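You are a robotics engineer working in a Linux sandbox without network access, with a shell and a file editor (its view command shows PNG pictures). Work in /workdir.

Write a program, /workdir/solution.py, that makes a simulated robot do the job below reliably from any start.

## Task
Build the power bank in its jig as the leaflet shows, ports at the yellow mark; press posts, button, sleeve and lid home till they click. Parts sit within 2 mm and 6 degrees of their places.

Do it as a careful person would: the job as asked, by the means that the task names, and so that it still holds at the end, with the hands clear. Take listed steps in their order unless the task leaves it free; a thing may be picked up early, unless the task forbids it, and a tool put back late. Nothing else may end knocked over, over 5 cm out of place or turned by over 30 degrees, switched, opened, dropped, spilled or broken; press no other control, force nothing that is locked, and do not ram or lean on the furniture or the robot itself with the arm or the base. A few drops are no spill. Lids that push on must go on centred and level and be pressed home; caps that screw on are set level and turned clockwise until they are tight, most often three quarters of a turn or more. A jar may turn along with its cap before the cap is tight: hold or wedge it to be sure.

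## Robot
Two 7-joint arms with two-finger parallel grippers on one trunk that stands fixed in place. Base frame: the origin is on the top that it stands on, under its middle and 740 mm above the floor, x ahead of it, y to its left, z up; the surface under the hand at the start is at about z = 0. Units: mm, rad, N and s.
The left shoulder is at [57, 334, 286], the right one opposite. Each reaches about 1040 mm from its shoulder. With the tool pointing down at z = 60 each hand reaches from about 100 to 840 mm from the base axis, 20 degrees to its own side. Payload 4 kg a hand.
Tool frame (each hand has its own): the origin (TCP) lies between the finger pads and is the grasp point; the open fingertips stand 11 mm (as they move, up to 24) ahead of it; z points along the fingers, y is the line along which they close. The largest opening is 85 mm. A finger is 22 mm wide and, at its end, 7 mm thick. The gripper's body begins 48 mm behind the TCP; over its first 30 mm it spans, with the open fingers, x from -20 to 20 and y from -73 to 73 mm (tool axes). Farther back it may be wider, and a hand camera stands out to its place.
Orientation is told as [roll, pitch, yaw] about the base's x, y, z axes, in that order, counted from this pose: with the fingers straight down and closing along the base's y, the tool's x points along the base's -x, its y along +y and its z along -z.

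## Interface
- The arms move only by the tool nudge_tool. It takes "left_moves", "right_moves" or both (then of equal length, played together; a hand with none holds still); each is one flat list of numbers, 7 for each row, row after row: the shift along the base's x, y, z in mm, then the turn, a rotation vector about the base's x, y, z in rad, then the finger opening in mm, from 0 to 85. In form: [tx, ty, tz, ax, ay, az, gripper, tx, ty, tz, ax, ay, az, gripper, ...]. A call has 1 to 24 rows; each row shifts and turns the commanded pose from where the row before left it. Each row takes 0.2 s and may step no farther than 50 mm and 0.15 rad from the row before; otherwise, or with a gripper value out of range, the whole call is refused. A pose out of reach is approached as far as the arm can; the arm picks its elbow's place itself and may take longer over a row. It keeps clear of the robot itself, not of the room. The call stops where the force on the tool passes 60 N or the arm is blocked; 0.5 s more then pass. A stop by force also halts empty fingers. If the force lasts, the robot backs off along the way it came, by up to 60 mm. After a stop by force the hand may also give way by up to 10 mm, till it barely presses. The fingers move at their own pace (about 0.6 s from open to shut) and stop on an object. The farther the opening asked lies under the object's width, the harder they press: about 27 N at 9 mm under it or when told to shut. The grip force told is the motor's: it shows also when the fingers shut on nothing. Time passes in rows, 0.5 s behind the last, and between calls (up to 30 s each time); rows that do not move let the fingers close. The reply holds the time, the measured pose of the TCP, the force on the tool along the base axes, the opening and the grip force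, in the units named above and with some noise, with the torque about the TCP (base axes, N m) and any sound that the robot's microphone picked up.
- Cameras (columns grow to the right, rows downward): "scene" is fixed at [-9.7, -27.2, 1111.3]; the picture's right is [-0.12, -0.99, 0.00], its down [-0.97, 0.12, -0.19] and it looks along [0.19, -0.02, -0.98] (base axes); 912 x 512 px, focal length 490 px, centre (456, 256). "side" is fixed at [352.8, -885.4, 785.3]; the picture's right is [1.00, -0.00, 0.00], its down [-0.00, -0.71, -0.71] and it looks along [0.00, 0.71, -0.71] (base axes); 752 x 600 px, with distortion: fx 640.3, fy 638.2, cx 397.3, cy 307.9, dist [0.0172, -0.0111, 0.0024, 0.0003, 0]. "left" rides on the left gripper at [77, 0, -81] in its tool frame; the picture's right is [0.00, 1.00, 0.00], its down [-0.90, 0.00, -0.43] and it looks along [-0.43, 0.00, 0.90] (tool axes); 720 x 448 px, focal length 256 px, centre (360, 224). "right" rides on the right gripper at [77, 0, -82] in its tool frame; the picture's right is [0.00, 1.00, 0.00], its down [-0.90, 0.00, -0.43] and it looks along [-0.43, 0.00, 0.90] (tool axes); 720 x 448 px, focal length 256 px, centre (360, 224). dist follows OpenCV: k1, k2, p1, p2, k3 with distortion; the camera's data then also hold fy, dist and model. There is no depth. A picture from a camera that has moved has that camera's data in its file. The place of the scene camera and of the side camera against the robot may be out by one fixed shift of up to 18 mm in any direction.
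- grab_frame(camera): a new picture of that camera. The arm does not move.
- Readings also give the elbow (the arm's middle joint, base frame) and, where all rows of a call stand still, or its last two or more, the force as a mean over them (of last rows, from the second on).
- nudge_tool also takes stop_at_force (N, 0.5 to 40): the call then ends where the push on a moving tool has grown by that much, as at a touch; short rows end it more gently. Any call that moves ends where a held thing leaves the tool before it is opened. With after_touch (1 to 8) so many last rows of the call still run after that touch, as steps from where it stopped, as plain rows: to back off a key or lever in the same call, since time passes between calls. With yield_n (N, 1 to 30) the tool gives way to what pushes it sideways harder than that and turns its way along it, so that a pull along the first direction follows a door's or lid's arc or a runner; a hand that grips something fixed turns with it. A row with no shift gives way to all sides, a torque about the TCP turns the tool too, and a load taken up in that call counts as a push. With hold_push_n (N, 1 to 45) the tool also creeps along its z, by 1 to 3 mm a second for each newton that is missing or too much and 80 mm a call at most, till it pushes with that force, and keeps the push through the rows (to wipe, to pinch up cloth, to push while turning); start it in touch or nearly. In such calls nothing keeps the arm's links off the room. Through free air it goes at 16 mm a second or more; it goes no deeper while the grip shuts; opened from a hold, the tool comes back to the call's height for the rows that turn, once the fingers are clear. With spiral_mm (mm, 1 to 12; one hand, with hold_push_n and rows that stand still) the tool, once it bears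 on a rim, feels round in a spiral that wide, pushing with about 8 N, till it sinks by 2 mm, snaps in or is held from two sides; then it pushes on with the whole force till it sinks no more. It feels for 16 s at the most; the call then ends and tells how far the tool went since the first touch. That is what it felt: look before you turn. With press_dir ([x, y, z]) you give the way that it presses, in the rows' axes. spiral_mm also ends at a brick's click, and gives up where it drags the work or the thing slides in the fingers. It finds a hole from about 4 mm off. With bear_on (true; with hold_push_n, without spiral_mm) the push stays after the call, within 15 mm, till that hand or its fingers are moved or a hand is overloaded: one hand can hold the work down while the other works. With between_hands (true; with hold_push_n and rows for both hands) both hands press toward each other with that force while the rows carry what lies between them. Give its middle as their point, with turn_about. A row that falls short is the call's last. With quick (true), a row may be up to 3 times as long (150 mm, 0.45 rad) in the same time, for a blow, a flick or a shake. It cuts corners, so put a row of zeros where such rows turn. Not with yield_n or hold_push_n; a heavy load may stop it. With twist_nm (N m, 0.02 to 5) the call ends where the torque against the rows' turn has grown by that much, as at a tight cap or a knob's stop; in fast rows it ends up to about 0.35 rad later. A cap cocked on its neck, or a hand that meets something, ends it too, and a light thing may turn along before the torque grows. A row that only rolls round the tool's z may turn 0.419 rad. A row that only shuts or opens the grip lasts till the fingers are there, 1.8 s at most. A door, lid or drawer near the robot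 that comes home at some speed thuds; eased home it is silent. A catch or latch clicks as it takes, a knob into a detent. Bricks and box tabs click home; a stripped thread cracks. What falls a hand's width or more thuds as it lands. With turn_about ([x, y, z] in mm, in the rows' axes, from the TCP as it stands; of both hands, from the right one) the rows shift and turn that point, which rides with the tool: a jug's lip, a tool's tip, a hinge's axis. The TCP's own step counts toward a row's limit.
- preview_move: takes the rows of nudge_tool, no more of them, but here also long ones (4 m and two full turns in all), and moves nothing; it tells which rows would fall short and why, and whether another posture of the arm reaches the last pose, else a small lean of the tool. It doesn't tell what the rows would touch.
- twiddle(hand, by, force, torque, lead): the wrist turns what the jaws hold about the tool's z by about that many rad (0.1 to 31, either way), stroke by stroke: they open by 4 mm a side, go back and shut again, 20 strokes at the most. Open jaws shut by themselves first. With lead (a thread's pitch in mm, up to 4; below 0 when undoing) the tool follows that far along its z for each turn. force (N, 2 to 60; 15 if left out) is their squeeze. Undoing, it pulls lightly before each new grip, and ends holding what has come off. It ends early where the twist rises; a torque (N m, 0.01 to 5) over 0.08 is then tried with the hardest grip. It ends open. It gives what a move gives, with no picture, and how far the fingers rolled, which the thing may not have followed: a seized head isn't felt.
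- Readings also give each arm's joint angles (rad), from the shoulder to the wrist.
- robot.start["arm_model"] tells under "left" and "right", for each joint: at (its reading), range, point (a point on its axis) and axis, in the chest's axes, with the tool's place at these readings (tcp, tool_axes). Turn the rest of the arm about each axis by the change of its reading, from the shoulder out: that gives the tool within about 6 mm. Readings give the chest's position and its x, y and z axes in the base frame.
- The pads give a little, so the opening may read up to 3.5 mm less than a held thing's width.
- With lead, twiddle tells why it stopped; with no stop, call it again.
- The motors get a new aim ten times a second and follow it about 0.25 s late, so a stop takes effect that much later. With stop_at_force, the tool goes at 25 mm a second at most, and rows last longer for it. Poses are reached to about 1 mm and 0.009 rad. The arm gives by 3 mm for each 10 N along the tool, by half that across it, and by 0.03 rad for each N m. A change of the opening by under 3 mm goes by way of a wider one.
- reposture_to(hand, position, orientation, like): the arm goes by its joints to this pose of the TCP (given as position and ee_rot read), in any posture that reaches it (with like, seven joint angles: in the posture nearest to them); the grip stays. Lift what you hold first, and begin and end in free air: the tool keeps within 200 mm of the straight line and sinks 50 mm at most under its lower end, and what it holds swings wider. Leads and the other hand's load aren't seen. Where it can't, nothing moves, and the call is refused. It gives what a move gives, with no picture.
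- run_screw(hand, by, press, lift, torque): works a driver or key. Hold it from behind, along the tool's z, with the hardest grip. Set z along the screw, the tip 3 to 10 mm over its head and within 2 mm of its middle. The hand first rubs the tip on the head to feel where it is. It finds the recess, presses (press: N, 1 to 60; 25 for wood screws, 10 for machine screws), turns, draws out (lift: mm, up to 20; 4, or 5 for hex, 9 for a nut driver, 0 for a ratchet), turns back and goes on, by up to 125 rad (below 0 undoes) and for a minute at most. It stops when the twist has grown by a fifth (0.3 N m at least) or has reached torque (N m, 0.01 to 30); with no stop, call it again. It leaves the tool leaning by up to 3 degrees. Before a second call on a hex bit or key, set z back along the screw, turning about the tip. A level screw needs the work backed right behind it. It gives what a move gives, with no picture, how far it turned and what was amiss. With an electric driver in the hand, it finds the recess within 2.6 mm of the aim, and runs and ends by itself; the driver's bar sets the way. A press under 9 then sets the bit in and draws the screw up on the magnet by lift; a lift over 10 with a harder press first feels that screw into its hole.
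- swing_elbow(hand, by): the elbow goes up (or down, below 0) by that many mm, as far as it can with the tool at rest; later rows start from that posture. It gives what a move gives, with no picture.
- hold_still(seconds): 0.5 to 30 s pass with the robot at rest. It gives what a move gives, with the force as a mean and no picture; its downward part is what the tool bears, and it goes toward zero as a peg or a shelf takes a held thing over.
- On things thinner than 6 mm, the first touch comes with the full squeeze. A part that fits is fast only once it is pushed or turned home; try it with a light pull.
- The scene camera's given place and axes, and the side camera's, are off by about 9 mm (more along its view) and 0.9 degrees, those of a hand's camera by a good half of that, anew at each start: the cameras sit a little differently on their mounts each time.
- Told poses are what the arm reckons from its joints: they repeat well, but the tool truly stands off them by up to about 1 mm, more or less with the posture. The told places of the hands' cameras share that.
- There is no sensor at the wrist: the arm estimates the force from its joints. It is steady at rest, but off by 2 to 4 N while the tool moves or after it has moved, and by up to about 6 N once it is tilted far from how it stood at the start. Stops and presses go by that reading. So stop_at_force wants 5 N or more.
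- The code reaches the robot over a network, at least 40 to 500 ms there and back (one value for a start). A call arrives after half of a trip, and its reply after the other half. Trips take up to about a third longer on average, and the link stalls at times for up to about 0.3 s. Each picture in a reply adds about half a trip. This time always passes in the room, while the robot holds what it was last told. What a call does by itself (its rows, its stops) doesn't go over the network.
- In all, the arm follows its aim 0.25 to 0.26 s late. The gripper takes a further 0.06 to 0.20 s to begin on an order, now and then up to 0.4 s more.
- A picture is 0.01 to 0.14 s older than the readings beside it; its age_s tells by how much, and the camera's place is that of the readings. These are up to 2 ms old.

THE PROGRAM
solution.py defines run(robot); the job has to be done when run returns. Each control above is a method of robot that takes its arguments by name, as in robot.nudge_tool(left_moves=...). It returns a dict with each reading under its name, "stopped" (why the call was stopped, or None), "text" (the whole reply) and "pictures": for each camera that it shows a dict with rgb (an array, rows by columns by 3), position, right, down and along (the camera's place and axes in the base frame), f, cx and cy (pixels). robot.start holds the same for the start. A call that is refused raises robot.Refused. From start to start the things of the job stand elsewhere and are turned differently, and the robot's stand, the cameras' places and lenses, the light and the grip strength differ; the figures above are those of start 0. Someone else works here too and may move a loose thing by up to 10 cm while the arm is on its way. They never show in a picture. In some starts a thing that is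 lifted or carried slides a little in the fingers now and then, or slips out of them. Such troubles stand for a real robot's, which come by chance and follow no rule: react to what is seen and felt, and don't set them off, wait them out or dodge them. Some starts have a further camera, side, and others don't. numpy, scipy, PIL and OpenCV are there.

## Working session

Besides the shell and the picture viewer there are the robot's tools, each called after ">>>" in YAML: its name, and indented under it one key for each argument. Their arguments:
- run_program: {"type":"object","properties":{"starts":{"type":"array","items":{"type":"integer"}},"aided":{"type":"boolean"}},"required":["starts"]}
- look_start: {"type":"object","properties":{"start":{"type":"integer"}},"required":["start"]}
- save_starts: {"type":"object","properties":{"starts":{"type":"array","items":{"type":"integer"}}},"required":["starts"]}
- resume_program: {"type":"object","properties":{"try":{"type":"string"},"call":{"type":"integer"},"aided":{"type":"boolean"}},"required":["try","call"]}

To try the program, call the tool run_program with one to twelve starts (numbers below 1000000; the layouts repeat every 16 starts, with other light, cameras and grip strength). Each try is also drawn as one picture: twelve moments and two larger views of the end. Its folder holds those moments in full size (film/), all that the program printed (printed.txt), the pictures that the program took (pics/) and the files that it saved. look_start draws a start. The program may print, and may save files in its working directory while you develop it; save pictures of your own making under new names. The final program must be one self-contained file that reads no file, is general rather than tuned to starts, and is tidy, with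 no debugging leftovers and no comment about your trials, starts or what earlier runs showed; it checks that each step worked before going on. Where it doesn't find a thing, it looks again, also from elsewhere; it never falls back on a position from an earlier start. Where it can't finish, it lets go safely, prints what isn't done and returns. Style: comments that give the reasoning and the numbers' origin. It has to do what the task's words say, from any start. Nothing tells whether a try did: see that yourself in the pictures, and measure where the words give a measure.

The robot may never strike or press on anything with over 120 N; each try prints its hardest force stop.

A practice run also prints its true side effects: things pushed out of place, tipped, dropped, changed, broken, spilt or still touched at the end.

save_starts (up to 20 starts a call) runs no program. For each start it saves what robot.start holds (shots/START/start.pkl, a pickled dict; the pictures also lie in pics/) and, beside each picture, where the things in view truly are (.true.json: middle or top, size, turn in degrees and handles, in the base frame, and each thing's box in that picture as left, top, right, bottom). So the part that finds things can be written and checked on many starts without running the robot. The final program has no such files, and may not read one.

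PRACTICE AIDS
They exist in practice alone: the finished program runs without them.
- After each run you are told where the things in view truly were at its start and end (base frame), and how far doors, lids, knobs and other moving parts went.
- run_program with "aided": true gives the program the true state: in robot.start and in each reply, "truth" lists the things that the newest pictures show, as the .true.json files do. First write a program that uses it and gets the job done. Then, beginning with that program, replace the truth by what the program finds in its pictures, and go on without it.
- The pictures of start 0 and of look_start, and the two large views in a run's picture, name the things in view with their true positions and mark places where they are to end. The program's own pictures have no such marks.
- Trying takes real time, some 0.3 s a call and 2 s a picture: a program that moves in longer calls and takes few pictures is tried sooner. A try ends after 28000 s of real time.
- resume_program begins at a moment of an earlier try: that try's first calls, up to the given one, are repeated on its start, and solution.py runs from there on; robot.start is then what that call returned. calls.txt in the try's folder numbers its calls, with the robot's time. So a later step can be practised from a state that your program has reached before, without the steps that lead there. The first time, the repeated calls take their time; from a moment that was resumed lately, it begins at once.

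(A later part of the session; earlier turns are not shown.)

```bash
cd /workdir && cat src/46_things.py src/47_bench.py src/50_arm.py
```

```text
# ---------------------------------------------------------------------------
# The loose parts
# ---------------------------------------------------------------------------

ROUND = ("post", "cell", "button")
ONE_WAY = ("jig", "board", "lid")  # their two ends differ
ALIKE_ENDS = ("post", "sleeve")  # they look the same upside down, but do not click so


def nearest_views(views, point, count):
    """The closest views of a point, all of one hand: the arms disagree by up to 2 mm."""
    showing = sorted((view for view in views if view.shows(point[None])[0]), key=lambda view: length(view.eye - point))
    return [view for view in showing if view.lens is showing[0].lens][:count]


def resting(kind, up):
    """How a part rests when its direction `up` is uppermost.

    Returns a frame in the part, at the middle of the face that it lies on with
    x along that face, and the part's size along the axes of that frame.
    """
    faces = [Z, -Z, unit(up * (1, 1, 0))] if kind in ROUND else [Z, -Z, Y, -Y, X, -X]
    top = max(faces, key=up.dot)
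    along = X if top[2] or not (kind in ROUND or top[0]) else Z
    axes = np.column_stack([along, np.cross(top, along), top])
    size = length(axes.T * np.ptp(SHAPES[kind].solids.bounds(), axis=0))
    return pose(SHAPES[kind].middle - top * size[2] / 2, axes), size


class Thing:
    def __init__(self, kind, frame):
        self.kind, self.shape, self.frame = kind, SHAPES[kind], frame
        self.share = 0.0  # of its outline, that the last pictures bore out
        self.top_seen = False  # whether a hand has looked straight at its top or underside
        self.toppled = abs(frame[2, 2]) < 0.7  # whether it was found on its side

    @property
    def solids(self):
        return self.shape.solids.at(self.frame)

    @property
    def middle(self):
        return apply(self.frame, self.shape.middle)

    @property
    def up(self):
        """Which way is up, in the part's own axes."""
        return self.frame[2, :3]

    def refit(self, views, off, hiders=Boxes()):
        """Fit the pose to the views, from a guess that is about `off` mm wrong."""
        if self.kind not in ROUND:
            turns = (0.03, 0.015, 0.015)
        elif abs(self.up[2]) > 0.9995:
            turns = (0.003, 0.003, 1e-4)  # what stands on so small an end stands straight
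        else:
            turns = np.array([1, 1, 1e-3]) * 0.7 / self.shape.middle[2]
        self.frame, self.share = fit(self.shape, self.frame, views, off * np.r_[1, 1, 1, turns], hiders)
        return self

    def bed(self, ground, views, hiders):
        """Take a bar's tilt from the ground that it lies on, unless the pictures speak against it.

        From above, its roll shows only to about 5 degrees. At rest, its middle
        is as low as the ground under its underside lets it be.
        """
        if self.kind in ROUND:
            return
        rest, size = resting(self.kind, self.up)
        top = self.frame @ rest @ shift(z=size[2])  # it is the top that the pictures place well
        sole = shift(*top[:2, 3]) @ turn(Z * yaw_of(top))
        grid = np.array(list(itertools.product(np.linspace(-0.5, 0.5, 81), np.linspace(-0.5, 0.5, 25), [0]))) * size
        rise_x, rise_y, height = linprog(Z, -grid - Z, -ground.heights(apply(sole, grid)),
                                         bounds=[(-0.7, 0.7), (-0.7, 0.7), (0, None)]).x
        bedded = sole @ shift(z=height) @ turn_about(Z * size[2], np.arcsin([rise_y, -rise_x, 0])) @ inverse(rest)
        frame, share = fit(self.shape, bedded, views, (1.5, 1.5, 0.7, 0.004, 0.004, 0.01), hiders, pivot=bedded @ rest)
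        if share > self.share - 0.06:
            self.frame, self.share = frame, share

    def reconsider(self, views, hiders):
        """Try what looks much the same from afar: a bar moved on by some holes, the stubby button on another face.

        Returns whether the pose had been taken wrongly.
        """
        rivals = [self.frame @ shift(x) for x in (-44, -22, 22, 44) if self.kind not in ROUND]
        if self.kind == "button":
            rivals = [pose(self.middle) @ turn(tip) @ pose(-self.shape.middle) for tip in (0 * X, *spokes(1.6) * PI / 2)]
        best = max((Thing(self.kind, frame).refit(views, 2, hiders) for frame in rivals),
                   key=lambda thing: thing.share, default=self)
        if wrong := best.share > self.share + 0.12:
            self.frame, self.share = best.frame, best.share
        return wrong

    def turned_over(self, axis=X):
        """The same thing after half a turn about the middle of its main body."""
        solids = self.shape.solids
        return Thing(self.kind, self.frame @ turn_about(solids.middles[solids.halves.prod(axis=1).argmax()], axis * PI))

    def merit(self, axis, views, hiders):
        """What speaks for this pose against the one turned over. Top up has the benefit of the doubt."""
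        telltales = self.shape.at(self.frame).unlike(self.shape.at(self.turned_over(axis).frame))
        if self.kind in ROUND:  # from farther off, the rings on their ends run together
            views = [view for view in views if length(view.eye - self.middle) < 190]
        return evidence(telltales, views, hiders, chance=0.3 - 0.1 * self.up[2]) + 5 * self.up[2]

    def choose_side(self, views, hiders):
        """Turned over or end for end, only details differ. Returns whether it had been taken wrongly."""
        axes = () if self.kind in ALIKE_ENDS or self.top_seen else (Z, X, Y, Z) if self.kind in ONE_WAY else (X,)
        before = self.frame
        for axis in axes:
            other = self.turned_over(axis).refit(views, 1.5, hiders)
            if other.merit(axis, views, hiders) > self.merit(axis, views, hiders) + 12:
                self.frame, self.share = other.frame, other.share
        return self.frame is not before


def candidates(table, views, kind, attitude, count, supports, hiders=Boxes()):
    """Places where a thing may lie with this roll and pitch, each fitted to the nearest views."""
    shape, (roll, pitch), found = SHAPES[kind], attitude, []
    rest = turn(Y * pitch) @ turn(X * roll) @ pose(-shape.middle)
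    rest = shift(z=-shape.solids.at(rest).bounds()[0, 2]) @ rest
    leaning = pitch or roll % (PI / 2)
    round_trip = 2 * PI if leaning or kind in ONE_WAY else 0.01 if kind in ROUND and roll != PI / 2 else PI
    for frame in table.guesses(shape, rest, np.arange(0, round_trip, 0.07), supports, count):
        thing = Thing(kind, frame)
        near = nearest_views(views, thing.middle, 5)
        if leaning and near:
            thing.refit(near, 7, hiders)
        if len(near) > 1 and thing.refit(near, 4, hiders).share > 0.15:
            found.append(thing.refit(near, 2, hiders))
    return found


# ---------------------------------------------------------------------------
# What is where
# ---------------------------------------------------------------------------

TABLE_AREA = np.array([(-60, -680), (740, 580)])  # as far as the hands reach on the table
# Shares of an outline: a true fit has 0.5 to 0.9, less if partly hidden; patterned cloth can give 0.4.
SURE, FAIR, LIKELY = 0.52, 0.44, 0.28
# The trunk's foot, bracket and mast, and the feet of the two arms.
OWN_BODY = (box(52, 52, (0, 100)) + box((-110, 78), 32, (90, 190)) + box((-160, -70), 30, (0, 1100))
            + box((12, 108), (282, 378), (0, 240)) + box((12, 108), (-378, -282), (0, 240)))
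# In the jig's frame: the mat with its six rests; and the leaflet, taken a little
# steeper than it is to leave some room, with the wall behind it.
MAT = box(380, (-125, 145), (-JIG_TOP, MAT_TOP - JIG_TOP)) + union(
    box(3.5, 16, (0, 7)).at(shift(x + end, y, MAT_TOP - JIG_TOP))
    for x, y in ((-222, -23), (222, -23), (222, -89)) for end in (-52, 52))
BACKDROP = (box(215, (0, 60), (0, 325)).at(shift(0, 164.5, -JIG_TOP) @ turn(-X * 0.51))
            + box(900, (390, 500), (0, 1200)))
RACK_PLACES = [shift(x, 10, MAT_TOP - JIG_TOP) @ turn(Z * PI / 2) for x in (-352, 352)]
LEVEL = np.array([1, 1, 0.01, 1e-4, 1e-4, 0.01])  # the freedom of a level thing of known height
# Rolls and pitches to search with: upright, on the side and upside down; and leaning on something.
LEVEL_ATTITUDES = [(0, 0), (PI / 2, 0), (PI, 0)]
LEANING_ATTITUDES = [(0, 0.2), (0, 0.5), (0.8, 0), (1.25, 0), (PI / 2, 0.3), (2, 0), (2.4, 0), (PI, 0.2), (PI, 0.5)]


class Bench:
    def __init__(self):
        self.jig, self.racks = None, []
        self.loose = []  # things that lie about
        self.clutter = Boxes()  # other things, as far as they are known
        self.empty_places = []  # where a find did not stand a closer look
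        self.snags = []  # poses at which a hand failed to get hold of the present part
        self.first_views, self.first_places = [], []  # the table as it was before anything was touched
        self.built = Shape()  # in the frame of the stack
        self.stack = np.eye(4)

    def standing(self, but=None):
        """Everything whose pose is known, as shapes in the base frame."""
        things = [thing for thing in [self.jig] + self.racks + self.loose if thing not in (None, but)]
        return [(thing.shape, thing.frame) for thing in things] + [(self.built, self.stack)]

    def hiders(self, but=None):
        return union(shape.hiders.at(frame) for shape, frame in self.standing(but))

    def ground(self):
        return box(2000, 2000, (-100, 0)) + (MAT.at(self.jig.frame) if self.jig else Boxes())

    def supports(self):
        return self.ground() + union(thing.solids for thing in [self.jig] + self.racks)

    def obstacles(self, but=None):
        things = union(shape.solids.at(frame) for shape, frame in self.standing(but))
        return things + OWN_BODY.grown(6) + (BACKDROP.at(self.jig.frame) if self.jig else Boxes())

    def snag_cost(self, tool):
        """What keeps a hand from trying again just what has failed."""
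        return sum(6 * abs(tool[:3, 1] @ snag[:3, 1]) / (1 + length((tool - snag)[:3, 3]) / 20) for snag in self.snags)

    def find_jig(self, table, views):
        """Find the jig and the racks, trim each camera on them, and note the clutter."""
        found = [jig for jig in candidates(table, views, "jig", (0, 0), 3, (MAT_TOP,)) if jig.share > LIKELY]
        if not found:
            return
        best = max(found, key=lambda jig: jig.share).frame
        ways = [shift(*best[:2, 3], JIG_TOP) @ turn(Z * (yaw_of(best) + half)) for half in (0, PI)]
        near = nearest_views(views, best[:3, 3], 8)
        self.jig = Thing("jig", max(ways, key=lambda frame: evidence(JIG.at(frame), near)))
        self.racks = [Thing("rack", self.jig.frame @ place) for place in RACK_PLACES]
        for lens in dict.fromkeys(view.lens for view in views):
            own = [view for view in views if view.lens is lens]
            for thing in [self.jig] + self.racks:
                thing.frame, _ = fit(thing.shape, thing.frame, nearest_views(own, thing.middle, 8), 3 * LEVEL)
            calibrate_by_shapes(own, [self.jig] + self.racks)
            self.find_clutter(own)
        self.stack = self.jig.frame

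    def in_racks(self, views, kind):
        """Rods that may stand in the racks' holes; from above they are too small to search for."""
        places = {"post": (75,), "cell": (-75, -25, 25)}.get(kind, ())
        things = [Thing(kind, rack.frame @ shift(x)) for rack in self.racks for x in places]
        return [thing.refit(nearest_views(views, thing.middle, 5), 2, self.hiders()) for thing in things]

    def on_stack(self, views, step):
        """The step's part, if it has been left in or over its place; else None."""
        # A post can lean by 0.12 rad in its hole, and a bar hang on the posts by as much.
        tilts = 0.12 * (spokes(1.1) if step.kind in ROUND else np.outer((-1, -0.5, 0.5, 1), Y))
        things = [Thing(step.kind, self.stack @ shift(step.x, 0, height) @ turn(tilt))
                  for height in np.arange(step.seat, step.entry + 5, 5) for tilt in (0 * Z, *tilts)]
        best = max((thing.refit(nearest_views(views, thing.middle, 5), 2, self.hiders()) for thing in things),
                   key=lambda thing: thing.share)
        return best if best.share > SURE else None

    def find_clutter(self, views):
        """Mark whatever else stands out from the table, by the features on it."""
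        points = feature_points(views)
        points = points[(points[:, 2] > 14) & (points[:, 2] < 125) & (self.obstacles().gaps(points).min(axis=0) > 6)]
        self.clutter += union(box(8, 8, 8).at(pose(point)) for point in np.unique((points / 5).round() * 5, axis=0))

    def clear_clutter(self, thing):
        """A part's own features are no clutter; nor are lone ones, which are mismatches."""
        clutter = self.clutter[thing.solids.gaps(self.clutter.middles).min(axis=0) > 12]
        apart = length((clutter.middles[:, None] - clutter.middles)[..., :2])
        self.clutter = clutter[((apart > 15) & (apart < 60)).sum(axis=1) > 3]

    def has_room(self, thing, in_the_open):
        """Whether a find is neither inside something known nor a picture on the leaflet."""
        taken = union(other.solids for other in self.loose)
        if in_the_open:
            taken = self.hiders() + self.ground()[:2].grown(-3) + OWN_BODY + BACKDROP.at(self.jig.frame @ shift(z=25))
        solids = thing.solids  # a bar's ends do not count, as a post may run through them
        return Boxes(solids.frames, np.minimum(solids.halves, 62)).clearance(taken) > -3

    def is_mirage(self, thing):
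        """Whether a find shows about as well in the first pictures, when that part was known to be elsewhere."""
        if any(kind == thing.kind and length(place - thing.middle) < 40 for kind, place in self.first_places):
            return False
        views = nearest_views(self.first_views, thing.middle, 5)
        return Thing(thing.kind, thing.frame).refit(views, 1, self.hiders()).share > thing.share - 0.12

    def add(self, thing, views):
        """Take a find into the loose things. What has toppled off the mat lies with its top away from it."""
        self.clear_clutter(thing)
        hiders, inside = self.hiders() + self.clutter, apply(inverse(self.jig.frame), thing.middle)
        thing.reconsider(views, hiders)
        outward = self.jig.frame[:3, :2] @ (inside - np.clip(inside, *MAT.bounds()))[:2]
        if thing.frame[:3, 2] @ (Z + 0.5 * unit(outward)) < 0:
            thing.frame = thing.turned_over().refit(views, 1.5, hiders).frame
        thing.choose_side(views, hiders)
        thing.bed(self.supports(), views, hiders)
        self.loose.append(thing)

    def find_parts(self, table, views, wanted, effort):
        """Add the wanted parts to the loose things, the surest first. Returns what is still missing.

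        With an effort of 1 or 2, they may also lean or lie on the stack, and weaker finds are accepted.
        """
        wanted = Counter(wanted)
        found = [(thing, False) for kind in wanted for thing in self.in_racks(views, kind)]
        tops = set(JIG_TOP + self.built.solids.heights(np.outer((-55, 55), X)))
        rounds = [(attitude, (0, MAT_TOP)) for attitude in LEVEL_ATTITUDES]
        if effort:
            rounds += [(attitude, (top,)) for top in tops | {JIG_TOP} for attitude in LEVEL_ATTITUDES]
            rounds += [(attitude, (top,)) for top in sorted(tops | {MAT_TOP + 4}) for attitude in LEANING_ATTITUDES]
        for number, (attitude, supports) in enumerate(rounds, 1):
            needed = SURE if number < len(rounds) else FAIR if effort < 2 else LIKELY
            for kind, count in wanted.items():
                found += [(thing, True) for thing in candidates(table, views, kind, attitude, count + 4 + 4 * effort, supports,
                                                                self.hiders() + self.clutter if effort else Boxes())]
            for thing, in_the_open in sorted(found, key=lambda entry: -entry[0].share):
                tried = any(length(thing.middle - place) < 12 for place in self.empty_places)
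                if (thing.share > (SURE if tried else needed) and wanted[thing.kind]
                        and self.has_room(thing, in_the_open) and not self.is_mirage(thing)):
                    self.add(thing, nearest_views(views, thing.middle, 5))
                    wanted -= Counter([thing.kind])
        return wanted
# ---------------------------------------------------------------------------
# One arm
# ---------------------------------------------------------------------------

# From robot.start["arm_model"], with some room left at the joints' limits and
# at the straight elbow and wrist.
SHOULDER, UPPER_ARM, FOREARM, HAND = np.array([60, 330, 285.7]), 420.8, 314.3, 309.5
LOWEST_JOINTS = np.array([-2.3, -0.3, -3.0, 0.35, -2.85, 0.05, -2.85])
HIGHEST_JOINTS = np.array([2.3, 1.9, 3.0, 2.51, 2.85, 1.95, 2.85])
# The hand camera with its bracket, the plug opposite, the wrist and its collar.
WRIST_BOXES = (box((30, 97), 20, (-115, -72)) + box((-60, -30), 17, (-137, -85))
               + box(46, 46, (-HAND - 46, -140)) + box((30, 86), 50, (-215, -155)))


class Mishap(Exception):
    """A step did not go as it should; the caller looks again and tries anew."""


def hand_pose(place, yaw, pitch=0.0):
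    """The hand pointing down. Its camera looks straight down at a pitch of 0.445."""
    return pose(place) @ turn(Z * yaw) @ turn(Y * (PI + pitch))


@lru_cache
def hand_boxes(opening):
    return gripper_boxes(opening) + WRIST_BOXES


def strain(joints):
    """A cost for postures near a joint's limit, where the arm follows less well."""
    room = np.minimum(joints - LOWEST_JOINTS, HIGHEST_JOINTS - joints)
    return 5 * np.maximum((0.2, 0.1, 0, 0.3, 0.3, 0.35, 0.3) - room, 0).sum() + 0.1 * abs(joints[6]) + 0.5 * joints[1]


def gap(moving, fixed):
    """The clearance between two sets of boxes, of which only the near ones count."""
    return moving.clearance(fixed.near(moving.middles, length(moving.halves).max() + 20))


def step_between(start, goal):
    """The shift and the turn, about the base's axes, from one pose to another."""
    return np.r_[goal[:3, 3] - start[:3, 3], turn_of(goal @ inverse(start))]


def stepped(start, step):
    return pose(step[:3]) @ turn_about(start[:3, 3], step[3:]) @ start


class Arm:
    def __init__(self, robot, readings, name):
        self.robot, self.readings, self.name = robot, readings, name
        self.side = 1 if name == "left" else -1
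        self.shoulder = SHOULDER * (1, self.side, 1)
        self.signs = np.array([-self.side, 1, self.side, 1, self.side, 1, self.side])
        self.parked = hand_pose((270, 600 * self.side, 250), PI)
        self.lens = Lens()
        self.aim, self.opening = self.tool, 85.0  # what the arm was last told
        self.held, self.held_width, self.setbacks = None, 0.0, 0
        # The held thing's pose in the tool frame: as measured, and as expected from how it was taken.
        self.grip = self.expected_grip = np.eye(4)
        self.grip_views = []

    def read(self, what):
        return np.array(self.readings[f"{self.name}_{what}"], float)

    @property
    def tool(self):
        axes = Rotation.from_euler("xyz", self.read("ee_rot")).as_matrix()
        return pose(self.read("position"), axes) @ turn(Y * PI)

    @property
    def width(self):
        return float(self.read("grip_width"))

    def take(self, thing, grip):
        self.held, self.held_width, self.setbacks = thing, self.width, 0
        self.expect(grip)

    def expect(self, grip):
        self.grip, self.expected_grip, self.grip_views = grip, grip, []

    def has_lost(self):
        return self.held is not None and self.width < max(self.held_width - 4, 0.8)

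    def let_go(self):
        self.held = None
        self.set_opening(self.held_width + 8)

    def joints_for(self, tool):
        """The joint angles with the elbow up, or None where the pose is out of reach."""
        wrist = apply(tool, -HAND * Z) - self.shoulder
        cosine = (wrist @ wrist - UPPER_ARM ** 2 - FOREARM ** 2) / (2 * UPPER_ARM * FOREARM)
        elbow, heading = np.arccos(np.clip(cosine, -1, 1)), np.arctan2(wrist[1], wrist[0])
        lean = np.arccos(unit(wrist)[2]) - np.arctan2(FOREARM * np.sin(elbow), UPPER_ARM + FOREARM * np.cos(elbow))
        rest = turn(-Y * (lean + elbow)) @ turn(-Z * heading) @ tool
        joints = np.array([heading, lean, 0, elbow, np.arctan2(rest[1, 2], rest[0, 2]), tilt_of(rest),
                           np.arctan2(-rest[2, 1], rest[2, 0])]) * self.signs
        return joints if ((joints > LOWEST_JOINTS) & (joints < HIGHEST_JOINTS)).all() else None

    def posture(self, joints):
        """The tool's pose and the boxes of the two long links at these angles."""
        q = joints * self.signs
        upper = pose(self.shoulder) @ turn(Z * q[0]) @ turn(Y * q[1]) @ turn(Z * q[2])
        fore = upper @ shift(z=UPPER_ARM) @ turn(Y * q[3])
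        wrist = fore @ shift(z=FOREARM) @ turn(Z * q[4]) @ turn(Y * q[5])
        links = box(48, 70, (0, UPPER_ARM + 48)).at(upper) + box(44, 50, (0, FOREARM)).at(fore)
        return wrist @ turn(Z * (q[6] + PI)) @ shift(z=HAND), links

    def limb(self, tool, opening):
        """The whole arm's boxes with the hand at this pose, which must be in reach."""
        return self.posture(self.joints_for(tool))[1] + hand_boxes(opening).at(tool)

    def reaches(self, *tools):
        return all(self.joints_for(tool) is not None for tool in tools)

    def load_boxes(self):
        """The hand and what it holds, in the tool frame."""
        return hand_boxes(round(self.width)) + (self.held.shape.solids.at(self.grip) if self.held else Boxes())

    def boxes(self):
        return self.posture(self.read("joint angles"))[1] + self.load_boxes().at(self.tool)

    def listen(self, reply):
        """A catch snaps as it takes, and pops if it springs open again."""
        heard = str(reply.get("heard"))
        self.readings["snaps"] += heard.count("snap") + heard.count("click")
        self.readings["pops"] += heard.count("pop")
        return reply

    def look(self):
        picture = self.listen(self.robot.grab_frame(camera=self.name))["pictures"][self.name]
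        view = View(picture, self.tool, self.width, self.lens)
        if self.held:
            view.hiders = self.held.shape.solids.at(self.tool @ self.grip).grown(1)
        return view

    def nudge(self, steps, **options):
        """Play the steps as rows. Returns whether all of them were played."""
        rows = [float(v) for step in steps for v in (*step, self.opening)]
        self.readings.update(self.listen(self.robot.nudge_tool(**{f"{self.name}_moves": rows}, **options)))
        for step in steps:
            self.aim = stepped(self.aim, step)
        if self.readings["stopped"]:
            self.aim = self.tool
        return not self.readings["stopped"]

    def slide(self, goal, pace=30.0, **options):
        """Go straight to a pose, by `pace` mm a row. Returns whether nothing stopped it."""
        step = step_between(self.aim, goal)
        count = int(max(length(step[:3]) / pace, length(step[3:]) / 0.12)) + 1
        return all(self.nudge([step / count] * min(24, count - done), **options) for done in range(0, count, 24))

    def move(self, goal, pace=30.0):
        for _ in range(2):
            if not self.slide(goal, pace):
                break
            if length(self.tool[:3, 3] - goal[:3, 3]) < 4:
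                return
            self.aim = self.tool
        raise Mishap(f"the {self.name} hand did not get there ({self.readings['stopped']})")

    def feel(self, goal, force=7.0, pace=5.0):
        """Go on until something is touched. Returns the way that was left, in mm."""
        self.slide(goal, pace, stop_at_force=force)
        return length(self.tool[:3, 3] - goal[:3, 3])

    def settle(self, goal, points, within):
        """Bring these points (tool frame) to within so many mm of their goals, sideways.

        Every move of some size ends up to half a mm and 5 mrad off, by chance,
        while tiny moves go in jerks of 1 mm. So the hand draws back a little
        and comes again until it stands well.
        """
        self.move(goal, 15)
        for attempt in range(12):
            if length((apply(self.tool, points) - apply(goal, points))[:, :2]).max() < within + 0.02 * attempt:
                break
            away = np.array([1.5, 1.5, 0, 0.015, 0.015, 0.015]) * (-1) ** attempt + (0, 0, 3, 0, 0, 0)
            self.nudge([away, 0.25 * step_between(self.tool, goal) - away, np.zeros(6)])

    def set_opening(self, opening):
        self.opening = float(np.clip(opening, 0, 85))
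        self.nudge([np.zeros(6)])

    def sweep(self, goal):
        """Go the way that evenly turning joints would, but by rows."""
        start, end = self.read("joint angles"), self.joints_for(goal)
        for joints in np.linspace(start, end, 2 + int(np.abs(end - start).max() / 0.25))[1:]:
            if not self.slide(self.posture(joints)[0]):
                return
        self.move(goal)

    def reposture(self, goal):
        angles = Rotation.from_matrix((goal @ turn(Y * PI))[:3, :3]).as_euler("xyz")
        try:
            self.readings.update(self.listen(self.robot.reposture_to(
                hand=self.name, position=goal[:3, 3].tolist(), orientation=angles.tolist(),
                like=self.joints_for(goal).tolist())))
        except self.robot.Refused:
            self.sweep(goal)
        self.aim = self.tool if self.readings["stopped"] else goal
        if self.readings["stopped"]:
            raise Mishap(f"the {self.name} arm was stopped ({self.readings['stopped']})")
```

```bash
cd /workdir && cat t23.py dev.py drops2.py mkres.py devtail.py | head -300; cat ed.py
```

```text
from dev import *
import inspect
src=open('src/60_plan.py').read(); a=src.index('    def shoving'); b=src.index('    def drawing_out'); f=inspect.cleandoc('\n'+src[a:b])
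f=f.replace("    for distance, side, veer in","    print([len(o) for o in options],tightest)\n    for distance, side, veer in").replace("        if passes(part, way, tightest) and","        if options[side] and passes(part, way, tightest): print(distance,side,veer,way.astype(int),sum(self.can_work(arm, pose(way) @ start) for _,arm,start in options[side]),sum(passes(hand.at(start), way) for _,arm,start in options[side]))\n        if passes(part, way, tightest) and")
exec(f)
for d,n,kind,p in (('029_start88',51,'post',(538,-49,4)),('029_start86',95,'post',(538,128,4)),('029_start95',153,'cell',(328,-74,17))):
    V,B,A,PL,st=restore(d,n); B.loose=[t for t in B.loose if t.kind!=kind]
    for a in A: a.held=None
    t=Thing(kind,pose(p)@turn(X*PI/2)@pose(-SHAPES[kind].middle)).refit(V[n:n+4],2,B.hiders()); print(d,t.middle,t.frame[:3,2],B.jig.frame[:3,3])
    try: print(shoving(PL,t)[2])
    except Mishap as m: print(m)
import glob,pickle,time,os,sys
from mont import mont
for f in sorted(glob.glob('/workdir/src/*.py')): exec(compile(open(f).read(),f,'exec'))
np.set_printoptions(precision=2,suppress=True,linewidth=170)
DS={int(d.split('start')[1])%16:d for d in glob.glob('/workdir/runs/00[67]_start*')}
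def mkviews(P,lens):
    V=[]
    for p in P:
        h=p['cam']
        if h not in lens: continue
        r=p['read']; v=View(p,pose(r[h+'_position'],Rotation.from_euler('xyz',r[h+'_ee_rot']).as_matrix()@np.diag([-1.,1,-1])),r[h+'_grip_width'],lens[h]); v.h=h; v.truth=p.get('truth'); V.append(v)
    return V
def load(k):
    lens={'left':Lens(),'right':Lens()}; V=mkviews(pickle.load(open(DS[k]+'/pics.pkl','rb')),lens); f=f'/tmp/lens{k}.pkl'
    if not os.path.exists(f):
        for h in lens: calibrate_by_features([v for v in V if v.h==h])
        pickle.dump({h:lens[h].error for h in lens},open(f,'wb'))
    for h,e in pickle.load(open(f,'rb')).items(): lens[h].error=e
    for h in lens: balance_colours([v for v in V if v.h==h])
    T={(t['name'],round(t['centre'][0]/8) if t['name'] in('round cell','brass post') else 0,round(t['centre'][1]/8) if t['name'] in('round cell','brass post') else 0):t for v in V for t in v.truth}
    m=[t for t in T.values() if t['name']=='minus rail'][0]['centre']
    return V,list(T.values()),shift(m[0]+33,m[1]-222)@turn(-Z*PI/2)
NAMES={'case foot':'foot','minus rail':'minus rail','deep cell spacer':'deep spacer','shallow cell spacer':'shallow spacer','plus rail':'plus rail','charging board':'board','round cell':'cell','brass post':'post','push button':'button','case sleeve':'sleeve','case lid':'lid'}
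def tpose(t): return pose(t['centre'])@turn(Z*np.radians(t['yaw']))@shift(z=-t['size'][2]/2)
def overlay(v,shapes,around=None,size=(640,400),zoom=None,hiders=None,gamma=.7,spacing=3,rotate=True):
    P=v.project(np.concatenate([s.solids.corners().reshape(-1,3) for s in shapes]) if around is None else np.reshape(around,(-1,3)))
    c=P.mean(0); A=np.eye(2)
    if rotate and len(P)>2:
        d=np.linalg.svd(P-c,full_matrices=False)[2][0]; A=np.array([d,[-d[1],d[0]]])
    Q=(P-c)@A.T; c=c+(Q.max(0)+Q.min(0))/2@A
    z=zoom or min(np.array(size)/(np.ptp(Q,axis=0)+14)); M=np.c_[A*z,np.array(size)/2-A@c*z]
    im=cv2.warpAffine(v.rgb,M,size,flags=cv2.INTER_CUBIC); im=((im/255.)**gamma*255).astype(np.uint8)
    for s in shapes:
        if not len(s.marks): continue
        for q in Edges(v,s,hiders or Boxes(),spacing).pixel@M[:,:2].T+M[:,2]: cv2.circle(im,(int(q[0]*16),int(q[1]*16)),12,(255,0,255),-1,cv2.LINE_AA,4)
    return im
def nearest(V,p,n=5):
    V=[v for v in V if v.shows(np.array([p]))[0]]; return sorted(V,key=lambda v:length(v.eye-p))[:n]
def close0():
    lens={'left':Lens(),'right':Lens()}; V=mkviews(pickle.load(open('/workdir/runs/005_start0/pics.pkl','rb'))+pickle.load(open('/workdir/runs/003_start0/pics.pkl','rb')),lens); f='/tmp/lensc0.pkl'
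    if not os.path.exists(f):
        for h in lens: calibrate_by_features([v for v in V if v.h==h])
        pickle.dump({h:lens[h].error for h in lens},open(f,'wb'))
    for h,e in pickle.load(open(f,'rb')).items(): lens[h].error=e
    return V
def seq(d):
    f=open(glob.glob('/workdir/runs/'+d+'/pics.seq')[0],'rb'); P=[]
    while 1:
        try: p=pickle.load(f)
        except Exception: return P
        p['rgb']=cv2.imdecode(p['rgb'],1); P.append(p)
def toolof(r,h): return pose(r[h+'_position'],Rotation.from_euler('xyz',r[h+'_ee_rot']).as_matrix()@np.diag([-1.,1,-1]))
def wire(v,B,im=None,s=2,col=(255,0,255)):
    if im is None: im=((cv2.resize(v.rgb,None,fx=s,fy=s,interpolation=cv2.INTER_CUBIC)/255.)**.6*255).astype(np.uint8)
    for c in (v.project(B.corners())+.5)*s-.5:
        for i,j in itertools.combinations(range(8),2):
            if i^j in(1,2,4): cv2.line(im,tuple(map(int,c[i]*16)),tuple(map(int,c[j]*16)),col,1,cv2.LINE_AA,4)
    return im
def mkarms():
    s=pickle.load(open('/workdir/shots/0/start.pkl','rb')); return [Arm(None,s,h) for h in('left','right')]
def ortho(v,F,xs,ys,s=3,gamma=.55,grid=20):
    u,w=np.meshgrid(np.arange(xs[0]*s,xs[1]*s)/s,np.arange(ys[0]*s,ys[1]*s)/s)
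    im=sample(v.rgb,v.project(apply(F,np.dstack([u,w,0*u]))),cv2.INTER_CUBIC); im=((im/255.)**gamma*255).astype(np.uint8)
    if grid:
      for x in range(xs[0]//grid*grid,xs[1],grid):
        cv2.putText(im,str(x),(int((x-xs[0])*s)-8,10),0,.35,(255,255,0))
        for y in range(ys[0]//grid*grid,ys[1],grid): cv2.circle(im,(int((x-xs[0])*s),int((y-ys[0])*s)),1,(255,0,255),-1); cv2.putText(im,str(y),(0,int((y-ys[0])*s)+3),0,.35,(255,255,0))
    return im
def fitdims(make,p,sets,iters=5,name='',prior=3.):
    """sets: list of [frame,views,hiders]"""
    from scipy.spatial import cKDTree
    keys=list(p); x=np.array([p[k] for k in keys],float)+.00137; x0=x.copy()
    for it in range(iters):
        S=make(**dict(zip(keys,x))); D=[make(**dict(zip(keys,x+1e-4*e))) for e in np.eye(len(x))]
        N=np.eye(len(x))/prior**2; g=-(x-x0)/prior**2; qs=[]
        for st in sets:
            f,vs,hid=st
            if it==0: f,q=fit(S,f,vs,(1.5,1.5,1.5,.03,.03,.02),hid)
            E=[e for v in vs if len(e:=Edges(v,S.at(f),hid,1.5))>5]; rows=[]
            if not E: continue
            for n,e in enumerate(E):
                r=e.rates(f); dm=[]
                for d in D:
                    pts=d.at(f).outline(e.view.eye)[0]; dd=(pts[cKDTree(pts).query(e.point)[1]]-e.point)/1e-4; dd[length(dd)>5]=0; dm.append((r[:,:3]*(dd@f[:3,:3])).sum(1))
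                nv=np.zeros((len(e),3*len(E))); nv[:,3*n:3*n+3]=r[:,:3]; rows.append(np.c_[np.array(dm).T,r,nv])
            A=np.concatenate(rows); sc,wh=map(np.concatenate,zip(*(e.scan(3) for e in E))); w,o=nearest_edges(sc,wh,np.zeros(len(A)),1.5 if it<2 else .8); qs.append(w.mean())
            k=len(x); H=A.T@(A*w[:,None]); b=A.T@(w*o); H[k:,k:]+=np.diag([.1]*3+[100]*3+[1/.15**2]*(3*len(E))); Hi=np.linalg.inv(H[k:,k:])
            N+=H[:k,:k]-H[:k,k:]@Hi@H[k:,:k]; g+=b[:k]-H[:k,k:]@Hi@b[k:]; st[0]=f; st.append((Hi,H[k:,:k],b[k:]))
        dx=np.linalg.solve(N,g); x+=dx
        for st in sets:
            if len(st)>3: Hi,C,b=st.pop(); st[0]=moved(st[0],(Hi@(b-C@dx))[:6])@st[0]
    print(name,' '.join('%s=%.2f(%.2f)'%t for t in zip(keys,x,np.sqrt(np.diag(np.linalg.inv(N))))),np.round(qs,2)); return make(**dict(zip(keys,x)))
def support_pic(v,S,size=(400,200),hiders=None,gamma=.7,dots=True):
    P=v.project(S.solids.corners().reshape(-1,3)); c=P.mean(0)
    d=np.linalg.svd(P-c,full_matrices=False)[2][0]; A=np.array([d,[-d[1],d[0]]])
    Q=(P-c)@A.T; c=c+(Q.max(0)+Q.min(0))/2@A
    z=min(np.array(size)/(np.ptp(Q,axis=0)+14)); M=np.c_[A*z,np.array(size)/2-A@c*z]
    im=cv2.warpAffine(v.rgb,M,size,flags=cv2.INTER_CUBIC); im=(np.clip(im*v.lens.gain/255.,0,1)**gamma*255).astype(np.uint8)
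    e=Edges(v,S,hiders or Boxes(),2.5)
    if dots and len(e):
        w=nearest_edges(*e.scan(3),np.zeros(len(e)),1.)[0]
        for q,x in zip(e.pixel@M[:,:2].T+M[:,2],w): cv2.circle(im,(int(q[0]*16),int(q[1]*16)),16,(0,255,255) if x>.6 else (255,255,0) if x>.3 else (255,0,255),-1,cv2.LINE_AA,4)
    return im
def things(k): return [Thing(*x) for x in pickle.load(open(f'/tmp/things{k}.pkl','rb'))]
def mosaic(V,z=8,low=(20,-640),high=(730,560),s=1.):
    u,w=np.meshgrid(np.arange(high[1],low[1],-1/s),np.arange(high[0],low[0],-1/s)); P=np.dstack([w,u,0*u+z]); A=0; W=0
    for v in V:
        d=P-v.eye; wt=(v.shows(P)*(np.abs(d[...,2])/length(d))**16*(300/v.eye[2])**2)[...,None]; A=A+sample(v.rgb,v.project(P))*v.lens.gain*wt; W=W+wt
    return (np.clip(A/(W+1e-9)/255,0,1)**.7*255).astype(np.uint8)
def bench(k):
    B=Bench(); B.jig=Thing('jig',pickle.load(open(f'/tmp/jig{k}.pkl','rb'))); B.racks=[Thing('rack',B.jig.frame@p) for p in RACK_PLACES]; B.loose=things(k); B.stack=B.jig.frame; B.clutter=Boxes(*pickle.load(open(f'/tmp/clutter{k}.pkl','rb')))
    return B
def states(d):
    f=open('/workdir/runs/'+d+'/state.seq','rb'); S=[]
    while 1:
        try: S.append(pickle.load(f))
        except Exception: return S
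def runviews(d):
    S=states(d); lens={h:Lens() for h in('left','right')}
    for h in lens: lens[h].error=S[0]['arms'][h]['error']; lens[h].gain=S[0]['arms'][h]['gain']
    P=seq(d); V=mkviews(P,lens)
    for v,p in zip(V,P): v.read=p['read']; v.tag=p['tag']
    return V,S
def bright(v,crop=None,s=1,label=None):
    im=(np.clip(v.rgb*v.lens.gain/255.,0,1)**.7*255).astype(np.uint8)
    if crop: im=im[crop[2]:crop[3],crop[0]:crop[1]]
    im=cv2.resize(im,None,fx=s,fy=s,interpolation=cv2.INTER_CUBIC)
    if label is not None: cv2.putText(im,str(label),(3,14),0,.5,(255,255,0))
    return im
def survey_set(d):
    if d.isdigit():
        V,T,J=load(int(d)); return V,bench(int(d))
    V,S=runviews(d); V=V[:26]; s=S[0]; B=Bench(); B.jig=Thing('jig',s['jig']); B.stack=B.jig.frame; B.racks=[Thing('rack',r) for r in s['racks']]; B.loose=[Thing(k,f) for k,f,q in s['loose']]
    return V,B
def restore(d,n):
    """bench, arms and planner as they were at picture n of a run"""
    V,S=runviews(d); s=[s for s in S if s['n']<=n+1][-1]; B=Bench(); B.jig=Thing('jig',s['jig']); B.stack=s['stack']; B.racks=[Thing('rack',r) for r in s['racks']]; B.loose=[Thing(k,f) for k,f,q in s['loose']]
    for st in STEPS[:len(STEPS)-s['todo']]: B.built+=SHAPES[st.kind].at(shift(st.x,0,st.seat))
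    R=dict(V[n].read); A=[Arm(None,R,h) for h in('left','right')]
    for a in A:
        x=s['arms'][a.name]; a.grip=x['grip']; a.held=x['held'] and Thing(x['held'],a.tool@a.grip)
    return V,B,A,Planner(B,A),STEPS[len(STEPS)-s['todo']]
MAXREC=40; DROP={}
def _plan(s,st):
    if 'rng' not in DROP: DROP['rng']=np.random.default_rng(int(abs(sum(SPY.r.start['left_position'])*1000+SPY.r.start['pictures']['left']['f']*977)))
    r=DROP['rng']; DROP['at']=str(r.choice(['lift','carry','carry','carry','stack'])) if r.random()<{'cell':.25,'post':.4,'button':.9,'board':.8}.get(st.kind,.5) else ''; DROP['m']=0
wrap(Builder,'do_step',_plan)
def _let(a,what):
    DROP['at']=''; P('  DROP',what,a.tool[:3,3].astype(int),'call',SPY.calls+2); a.set_opening(a.width+8); a.set_opening(0); raise Mishap('slipped out')
def _thr(s,a,st,place):
    r=DROP['rng']; goal=raised(shift(z=st.entry-st.seat)@s.bench.stack@place@inverse(a.grip),a.load_boxes())
    if DROP['at']=='lift':
        a.slide(shift(z=-r.uniform(0,70))@a.aim,stop_at_force=7); _let(a,'lift')
    if DROP['at'] in('carry','stack'):
        s.park(s.plan.other(a)); q=a.read('joint angles'); mid=a.posture(q+(r.uniform(.1,.95) if DROP['at']=='carry' else r.uniform(.96,1))*(a.joints_for(goal)-q))[0]
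        if a.reaches(mid): s.go_over(a,mid)
        _let(a,DROP['at'])
wrap(Builder,'thread',_thr)
def _cap(s,*a):
    DROP['m']+=1
    if DROP['m']>5: raise Stop()
wrap(Builder,'recover',_cap)
# mkres.py RUN CALL NSTEPS x y : solution.py that goes on from that call, looking for the part around (x, y)
from dev import *
import base64
d,c,n=sys.argv[1],int(sys.argv[2]),int(sys.argv[3]); s=[s for s in states(d) if s['calls']<=c][-1]
open('x2.py','w').write(f'''
import base64
def main(B):
    s=pickle.loads(base64.b64decode({base64.b64encode(pickle.dumps(s))!r})); b=B.bench
    b.jig=Thing('jig',s['jig']); b.stack=s['stack']; b.racks=[Thing('rack',r) for r in s['racks']]; b.loose=[Thing(k,f) for k,f,q in s['loose']]
    for st in STEPS[:len(STEPS)-s['todo']]: b.built+=SHAPES[st.kind].at(shift(st.x,0,st.seat))
    B.todo=STEPS[len(STEPS)-s['todo']:]
    for a in B.arms: x=s['arms'][a.name]; a.lens.error,a.lens.gain,a.opening=x['error'],x['gain'],a.width
    place={[float(x) for x in sys.argv[4:]]}
    if place:
        SPY.tag='x'; dump(B,'step'); B.last_seen=np.r_[place,0]; B.recover(B.todo[0])
    for _ in range({n}):
        if B.todo and B.do_step(B.todo[0]): B.todo.pop(0); B.secure()
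        else: break
    B.withdraw()
''')
os.system('sh mk.sh x2.py')

import builtins,traceback
def print(*a): P('>>',*a)
_NAMES={'case foot':'foot','minus rail':'minus rail','deep cell spacer':'deep spacer','shallow cell spacer':'shallow spacer','plus rail':'plus rail','charging board':'board','round cell':'cell','brass post':'post','push button':'button','case sleeve':'sleeve','case lid':'lid'}
def d6(a,b):
    s=step_between(a,b); return '[%.1f %.1f %.1f|%d %d %d]'%(*s[:3],*(s[3:]*1000))
def wrap(cls,name,before=None,after=None):
    f=getattr(cls,name)
    def g(s,*a,**k):
        c=before(s,*a,**k) if before else None; r=f(s,*a,**k)
        if after: after(s,c,r,*a,**k)
        return r
    setattr(cls,name,g)
STATE=open('state.seq','wb')
def dump(s,what):
    b=s.bench; pickle.dump(dict(what=what,n=SPY.n,calls=SPY.calls,todo=len(s.todo),jig=b.jig.frame,racks=[r.frame for r in b.racks],stack=b.stack,loose=[(t.kind,t.frame,t.share) for t in b.loose],arms={a.name:dict(error=a.lens.error,gain=a.lens.gain,grip=a.grip,held=a.held and a.held.kind,opening=a.opening) for a in s.arms}),STATE); STATE.flush()
def tr(kind,p):
    c=sorted([t for t in SPY.truth or [] if _NAMES.get(t['name'])==kind],key=lambda t:length(p-t['centre'])); return c[0] if c else None
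def tnear(kind,p):
    c=tr(kind,p); return 'truth %d %d z%d-%d y%d t%d'%(*c['centre'][:2],*np.array(c['foot_top_z'])-22,c['yaw'],c['tilt']) if c else ''
_fit,_ev=fit,evidence; LAST={}; EV=[]
def fit(*a,**k):
    r=_fit(*a,**k); LAST['q']=r[1]; LAST['n']=LAST.get('n',0)+1; return r
def evidence(*a,**k):
    EV.append(_ev(*a,**k)); return EV[-1]
def _step(s,st): SPY.tag=st.kind; P('== %s %d  t=%d call=%d pic=%d'%(st.kind,st.x,s.readings['clock'],SPY.calls,SPY.n)); dump(s,'step')
wrap(Builder,'do_step',_step)
wrap(Worker,'survey',None,lambda s,c,r:P('survey',len(s.bench.loose),'of',len(s.todo),s.bench.jig.frame[:3,3],'pics',SPY.n,[(t.kind,t.middle.astype(int).tolist(),round(float(t.share),2)) for t in s.bench.loose if t.share<.46]))
wrap(Planner,'pick',None,lambda s,c,r,*a:r and P(' pick',r.arm.name,r.thing.middle.astype(int),'c%.1f g%.1f o%d q%.2f'%(r.cost,r.grasp.cost,r.opening-r.grasp.width,r.thing.share)))
wrap(Worker,'aim_at',lambda s,a,t,*x:t.frame,lambda s,c,r,a,t,*x:P('  aim #%d'%(SPY.n-1),d6(c,t.frame),'q%.2f'%t.share,tnear(t.kind,t.middle)))
wrap(Thing,'choose_side',lambda s,*a:EV.clear(),lambda s,c,r,v,*a:len(EV)>1 and (r or SPY.tag) and P('  side',s.kind,np.array(EV).astype(int),'up %.1f'%s.up[2],'TURNED' if r else ''))
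def _grip(s,c,r,a,**k):
    t=tr(a.held.kind,a.held.middle); st=step_between(c[0],a.grip); big=length(st[:3])>2.5 or length(st[3:])>.035
    P('  GRIP' if big else '  grip','#%d'%(SPY.n-1),d6(c[0],a.grip),'q%.2f w%.1f'%(a.held.share,a.width),'searched' if LAST['n']-c[1]>5 else '',(a.tool[:3,:3].T@(a.held.middle-t['centre'])).round(1) if t else ''); dump(s,'grip')
wrap(Worker,'measure_grip',lambda s,a,**k:(a.grip,LAST['n']),_grip)
wrap(Worker,'hand_over',lambda s,a,m:P(' handover',m.giver_tool[:3,3].astype(int),m.giver_tool[:3,2],'call',SPY.calls))
wrap(Worker,'set_down',lambda s,a:P(' SET DOWN call',SPY.calls))
wrap(Planner,'shoving',lambda *a:time.process_time(),lambda s,c,r,t:P('  SHOVE',t.middle.astype(int),r[0].name,r[1][:3,2],r[2].astype(int),'%ds call %d'%(time.process_time()-c,SPY.calls)))
wrap(Planner,'drawing_out',None,lambda s,c,r,a:r and P('  draw out',d6(a.aim,r[-1])))
wrap(Bench,'add',None,lambda s,c,r,t,v:SPY.tag in(t.kind,'x') and P('  found',t.kind,t.middle.astype(int),t.up,'q%.2f'%t.share,tnear(t.kind,t.middle)))
wrap(Bench,'find_parts',lambda *a:time.process_time(),lambda s,c,r,*a:(r or SPY.tag) and P('  search %ds, effort %d, missing'%(time.process_time()-c,a[-1]),dict(r)))
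wrap(Arm,'sweep',lambda s,g:P('  sweep',s.name,g[:3,3].astype(int)))
wrap(Builder,'measure_stack',None,lambda s,c,r,*a:(P('  stack',d6(s.bench.jig.frame,s.bench.stack),'q%.2f'%LAST['q']),dump(s,'stack')))
wrap(Builder,'lower',None,lambda s,c,r,a,h,*x,**k:(s.readings['stopped'] or s.height(a)>h+2.5) and P('  %s at %.1f (aim %.1f)'%('touch' if h<s.todo[0].seat else 'MISS',s.height(a),h),tnear(a.held.kind,a.held.middle)))
wrap(Builder,'press',lambda s,st:P('  PRESS call',SPY.calls))
wrap(Bench,'on_stack',None,lambda s,c,r,*a:P('  on stack',r and (r.middle,r.share)))
wrap(Builder,'recover',lambda s,*a,**k:P('  recover call',SPY.calls,'pic',SPY.n,[(x.tool[:3,3].astype(int).tolist(),x.width) for x in s.arms if x.held]))
MAXREC=14
def _sv(s):
    s.nsv=getattr(s,'nsv',0)+1
    if s.nsv>2: raise Stop()
wrap(Worker,'survey',_sv)
def _feel(s,c,r,g,*a,**k):
    if sys._getframe(2).f_code.co_name in('shove','close_on') and r>2.5: P('  feel: left %.1f'%r,s.tool[:3,3],s.read('wrist_force'))
import sys
wrap(Arm,'feel',None,_feel)
class Stop(BaseException): pass
def _rec(s,*a,**k):
    s.nrec=getattr(s,'nrec',0)+1
    if s.nrec>MAXREC: raise Stop()
wrap(Builder,'recover',_rec)
def main(B): B.build()
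def run(robot):
    global SPY
    SPY=Spy(robot); t0=time.time()
    try: main(Builder(SPY))
    except Stop: P('STOPPED')
    except Exception: P(traceback.format_exc())
    P('end t=%d real=%d cpu=%d'%(SPY.last['clock'],time.time()-t0,time.process_time()))
wrap(Thing,'reconsider',lambda s,*a:(s.frame,s.share),lambda s,c,r,*a:r and P('  RECONSIDERED',s.kind,d6(c[0],s.frame),'%.2f>%.2f'%(c[1],s.share)))
wrap(Bench,'is_mirage',None,lambda s,c,r,t:r and P('  mirage',t.kind,t.middle.astype(int),'q%.2f'%t.share,tnear(t.kind,t.middle)))
def sub(f,*pairs):
    import glob
    f=glob.glob('/workdir/src/'+f+'_*')[0] if f.isdigit() else f
    s=open(f).read()
    for a,b in zip(pairs[::2],pairs[1::2]):
        assert a in s,(f,a); s=s.replace(a,b)
    open(f,'w').write(s)
```

```bash
cd /workdir && sed -n 1,60p src/30_camera.py; cat t19.py; ls runs | tail -20
```

```text
# ---------------------------------------------------------------------------
# The gripper's shape, and the hand cameras
# ---------------------------------------------------------------------------

def fingertip(opening):
    """How far the fingertips stand ahead of the TCP.

    The fingers swing on 57 mm links, which gives the data sheet's 11 mm when
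    open and 24 mm when shut.
    """
    return np.sqrt(57.15 ** 2 - (opening / 2 - 5.3) ** 2) - 33.0


def link_box(start, end, half_width):
    """A link between two joints, which are given by their y and z."""
    start, end = np.r_[0, start], np.r_[0, end]
    return box(half_width, 7, length(end - start) / 2 + 6).at(pose((start + end) / 2) @ turn(swing(Z, end - start)))


def gripper_boxes(opening):
    """Fingers, links and palm in the tool frame, as the other hand's camera shows them."""
    tip, inner = fingertip(opening), opening / 2
    finger = (box(11, (inner, inner + 7.5), (tip - 40, tip))
              + box(8, (inner + 7, inner + 11), (tip - 14, tip - 4))
              + box(8, (inner + 7, inner + 14), (tip - 42, tip - 11))
              + box(14, (inner + 1, inner + 30), (tip - 62, tip - 41))
              + link_box((12.7, -78), (inner + 7.4, tip - 48), 19.5)
              + link_box((60, -82), (inner + 26, tip - 59), 15))
    return finger + finger.at(turn(Z * PI)) + box(20, 30, (-140, -50)) + box(38, 43, (-140, -68))


# The camera in the tool frame, by the data sheet.
NOMINAL_MOUNT = pose((76.8, 0, -81.4), np.array([[0, 1, 0], unit([-0.9028, 0, -0.43]),
                                                 unit([-0.43, 0, 0.9028])]).T)


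class Lens:
    """What is learnt about one hand camera: its mounting error and colour cast."""

    def __init__(self):
        self.error = np.eye(4)
        self.gain = np.ones(3, np.float32)


class View:
    """One picture of a hand camera."""

    def __init__(self, picture, tool, opening, lens):
        self.rgb = np.ascontiguousarray(picture["rgb"], np.uint8)
        self.tool, self.opening, self.lens = tool, opening, lens
        self.f, self.mask = picture["f"], None
        self.hiders = Boxes()  # what is in the way in this picture only
        self.centre = np.array([picture["cx"], picture["cy"]]) - 0.5  # pixel centres
        # The told camera and the told tool each have a small error of their
        # own, so the mean of the two is taken.
        axes = np.array([picture["right"], picture["down"], picture["along"]]).T
        by_tool = tool @ NOMINAL_MOUNT
        gap = inverse(by_tool) @ pose(picture["position"], axes)
        self.told = by_tool @ pose(gap[:3, 3] / 2) @ turn(turn_of(gap) / 2)
from dev import *
# parts flush along walls: is there a grasp or a shove?
for d,n,kinds in (('020_start60',150,['button']),('020_start52',40,['post']),('020_start58',45,['post'])):
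  V,B,A,PL,st=restore(d,n); J=B.jig.frame; print(d,J[:2,3],st.kind)
  for a in A: a.held=None
  B.loose=[]
  for kind in kinds:
    r={'post':4,'cell':9,'button':5}[kind]; out=[]
    for name,(x,y,z),yaw in (('gutter',(20,166.3-r,-22),0),('gutter2',(-100,145+r,-22),0),('jigfar',(10,37+r,-14),0),('jignear',(10,-37-r,-14),0),('jigend',(103+r,0,-14),PI/2),('matnear',(50,-125-r,-22),0),('rack',(336-r,0,-14),PI/2),('plate',(0,-15-r,0),0),('matend',(-380-r,0,-22),PI/2)):
        th=Thing(kind,J@shift(x,y,z+r)@turn(Z*yaw)@turn(Y*PI/2)@pose(-SHAPES[kind].middle)); t0=time.time()
        ps=list(PL.picks([th]))
        if ps: p=min(ps,key=lambda p:p.cost); out.append('%s w%d c%d'%(name,p.grasp.width,p.cost)); continue
        try: s=PL.shoving(th); out.append('%s SHOVE%d (%ds)'%(name,length(s[2]),time.time()-t0))
        except Mishap: out.append('%s NONE (%ds)'%(name,time.time()-t0))
    print(' ',kind,'; '.join(out))
025_start70
025_start72
025_start73
025_start74
025_start79
026_start70
027_start102
027_start105
028_start102
028_start105
028_start111
028_start70
029_start80
029_start82
029_start83
029_start85
029_start86
029_start88
029_start89
029_start95
```

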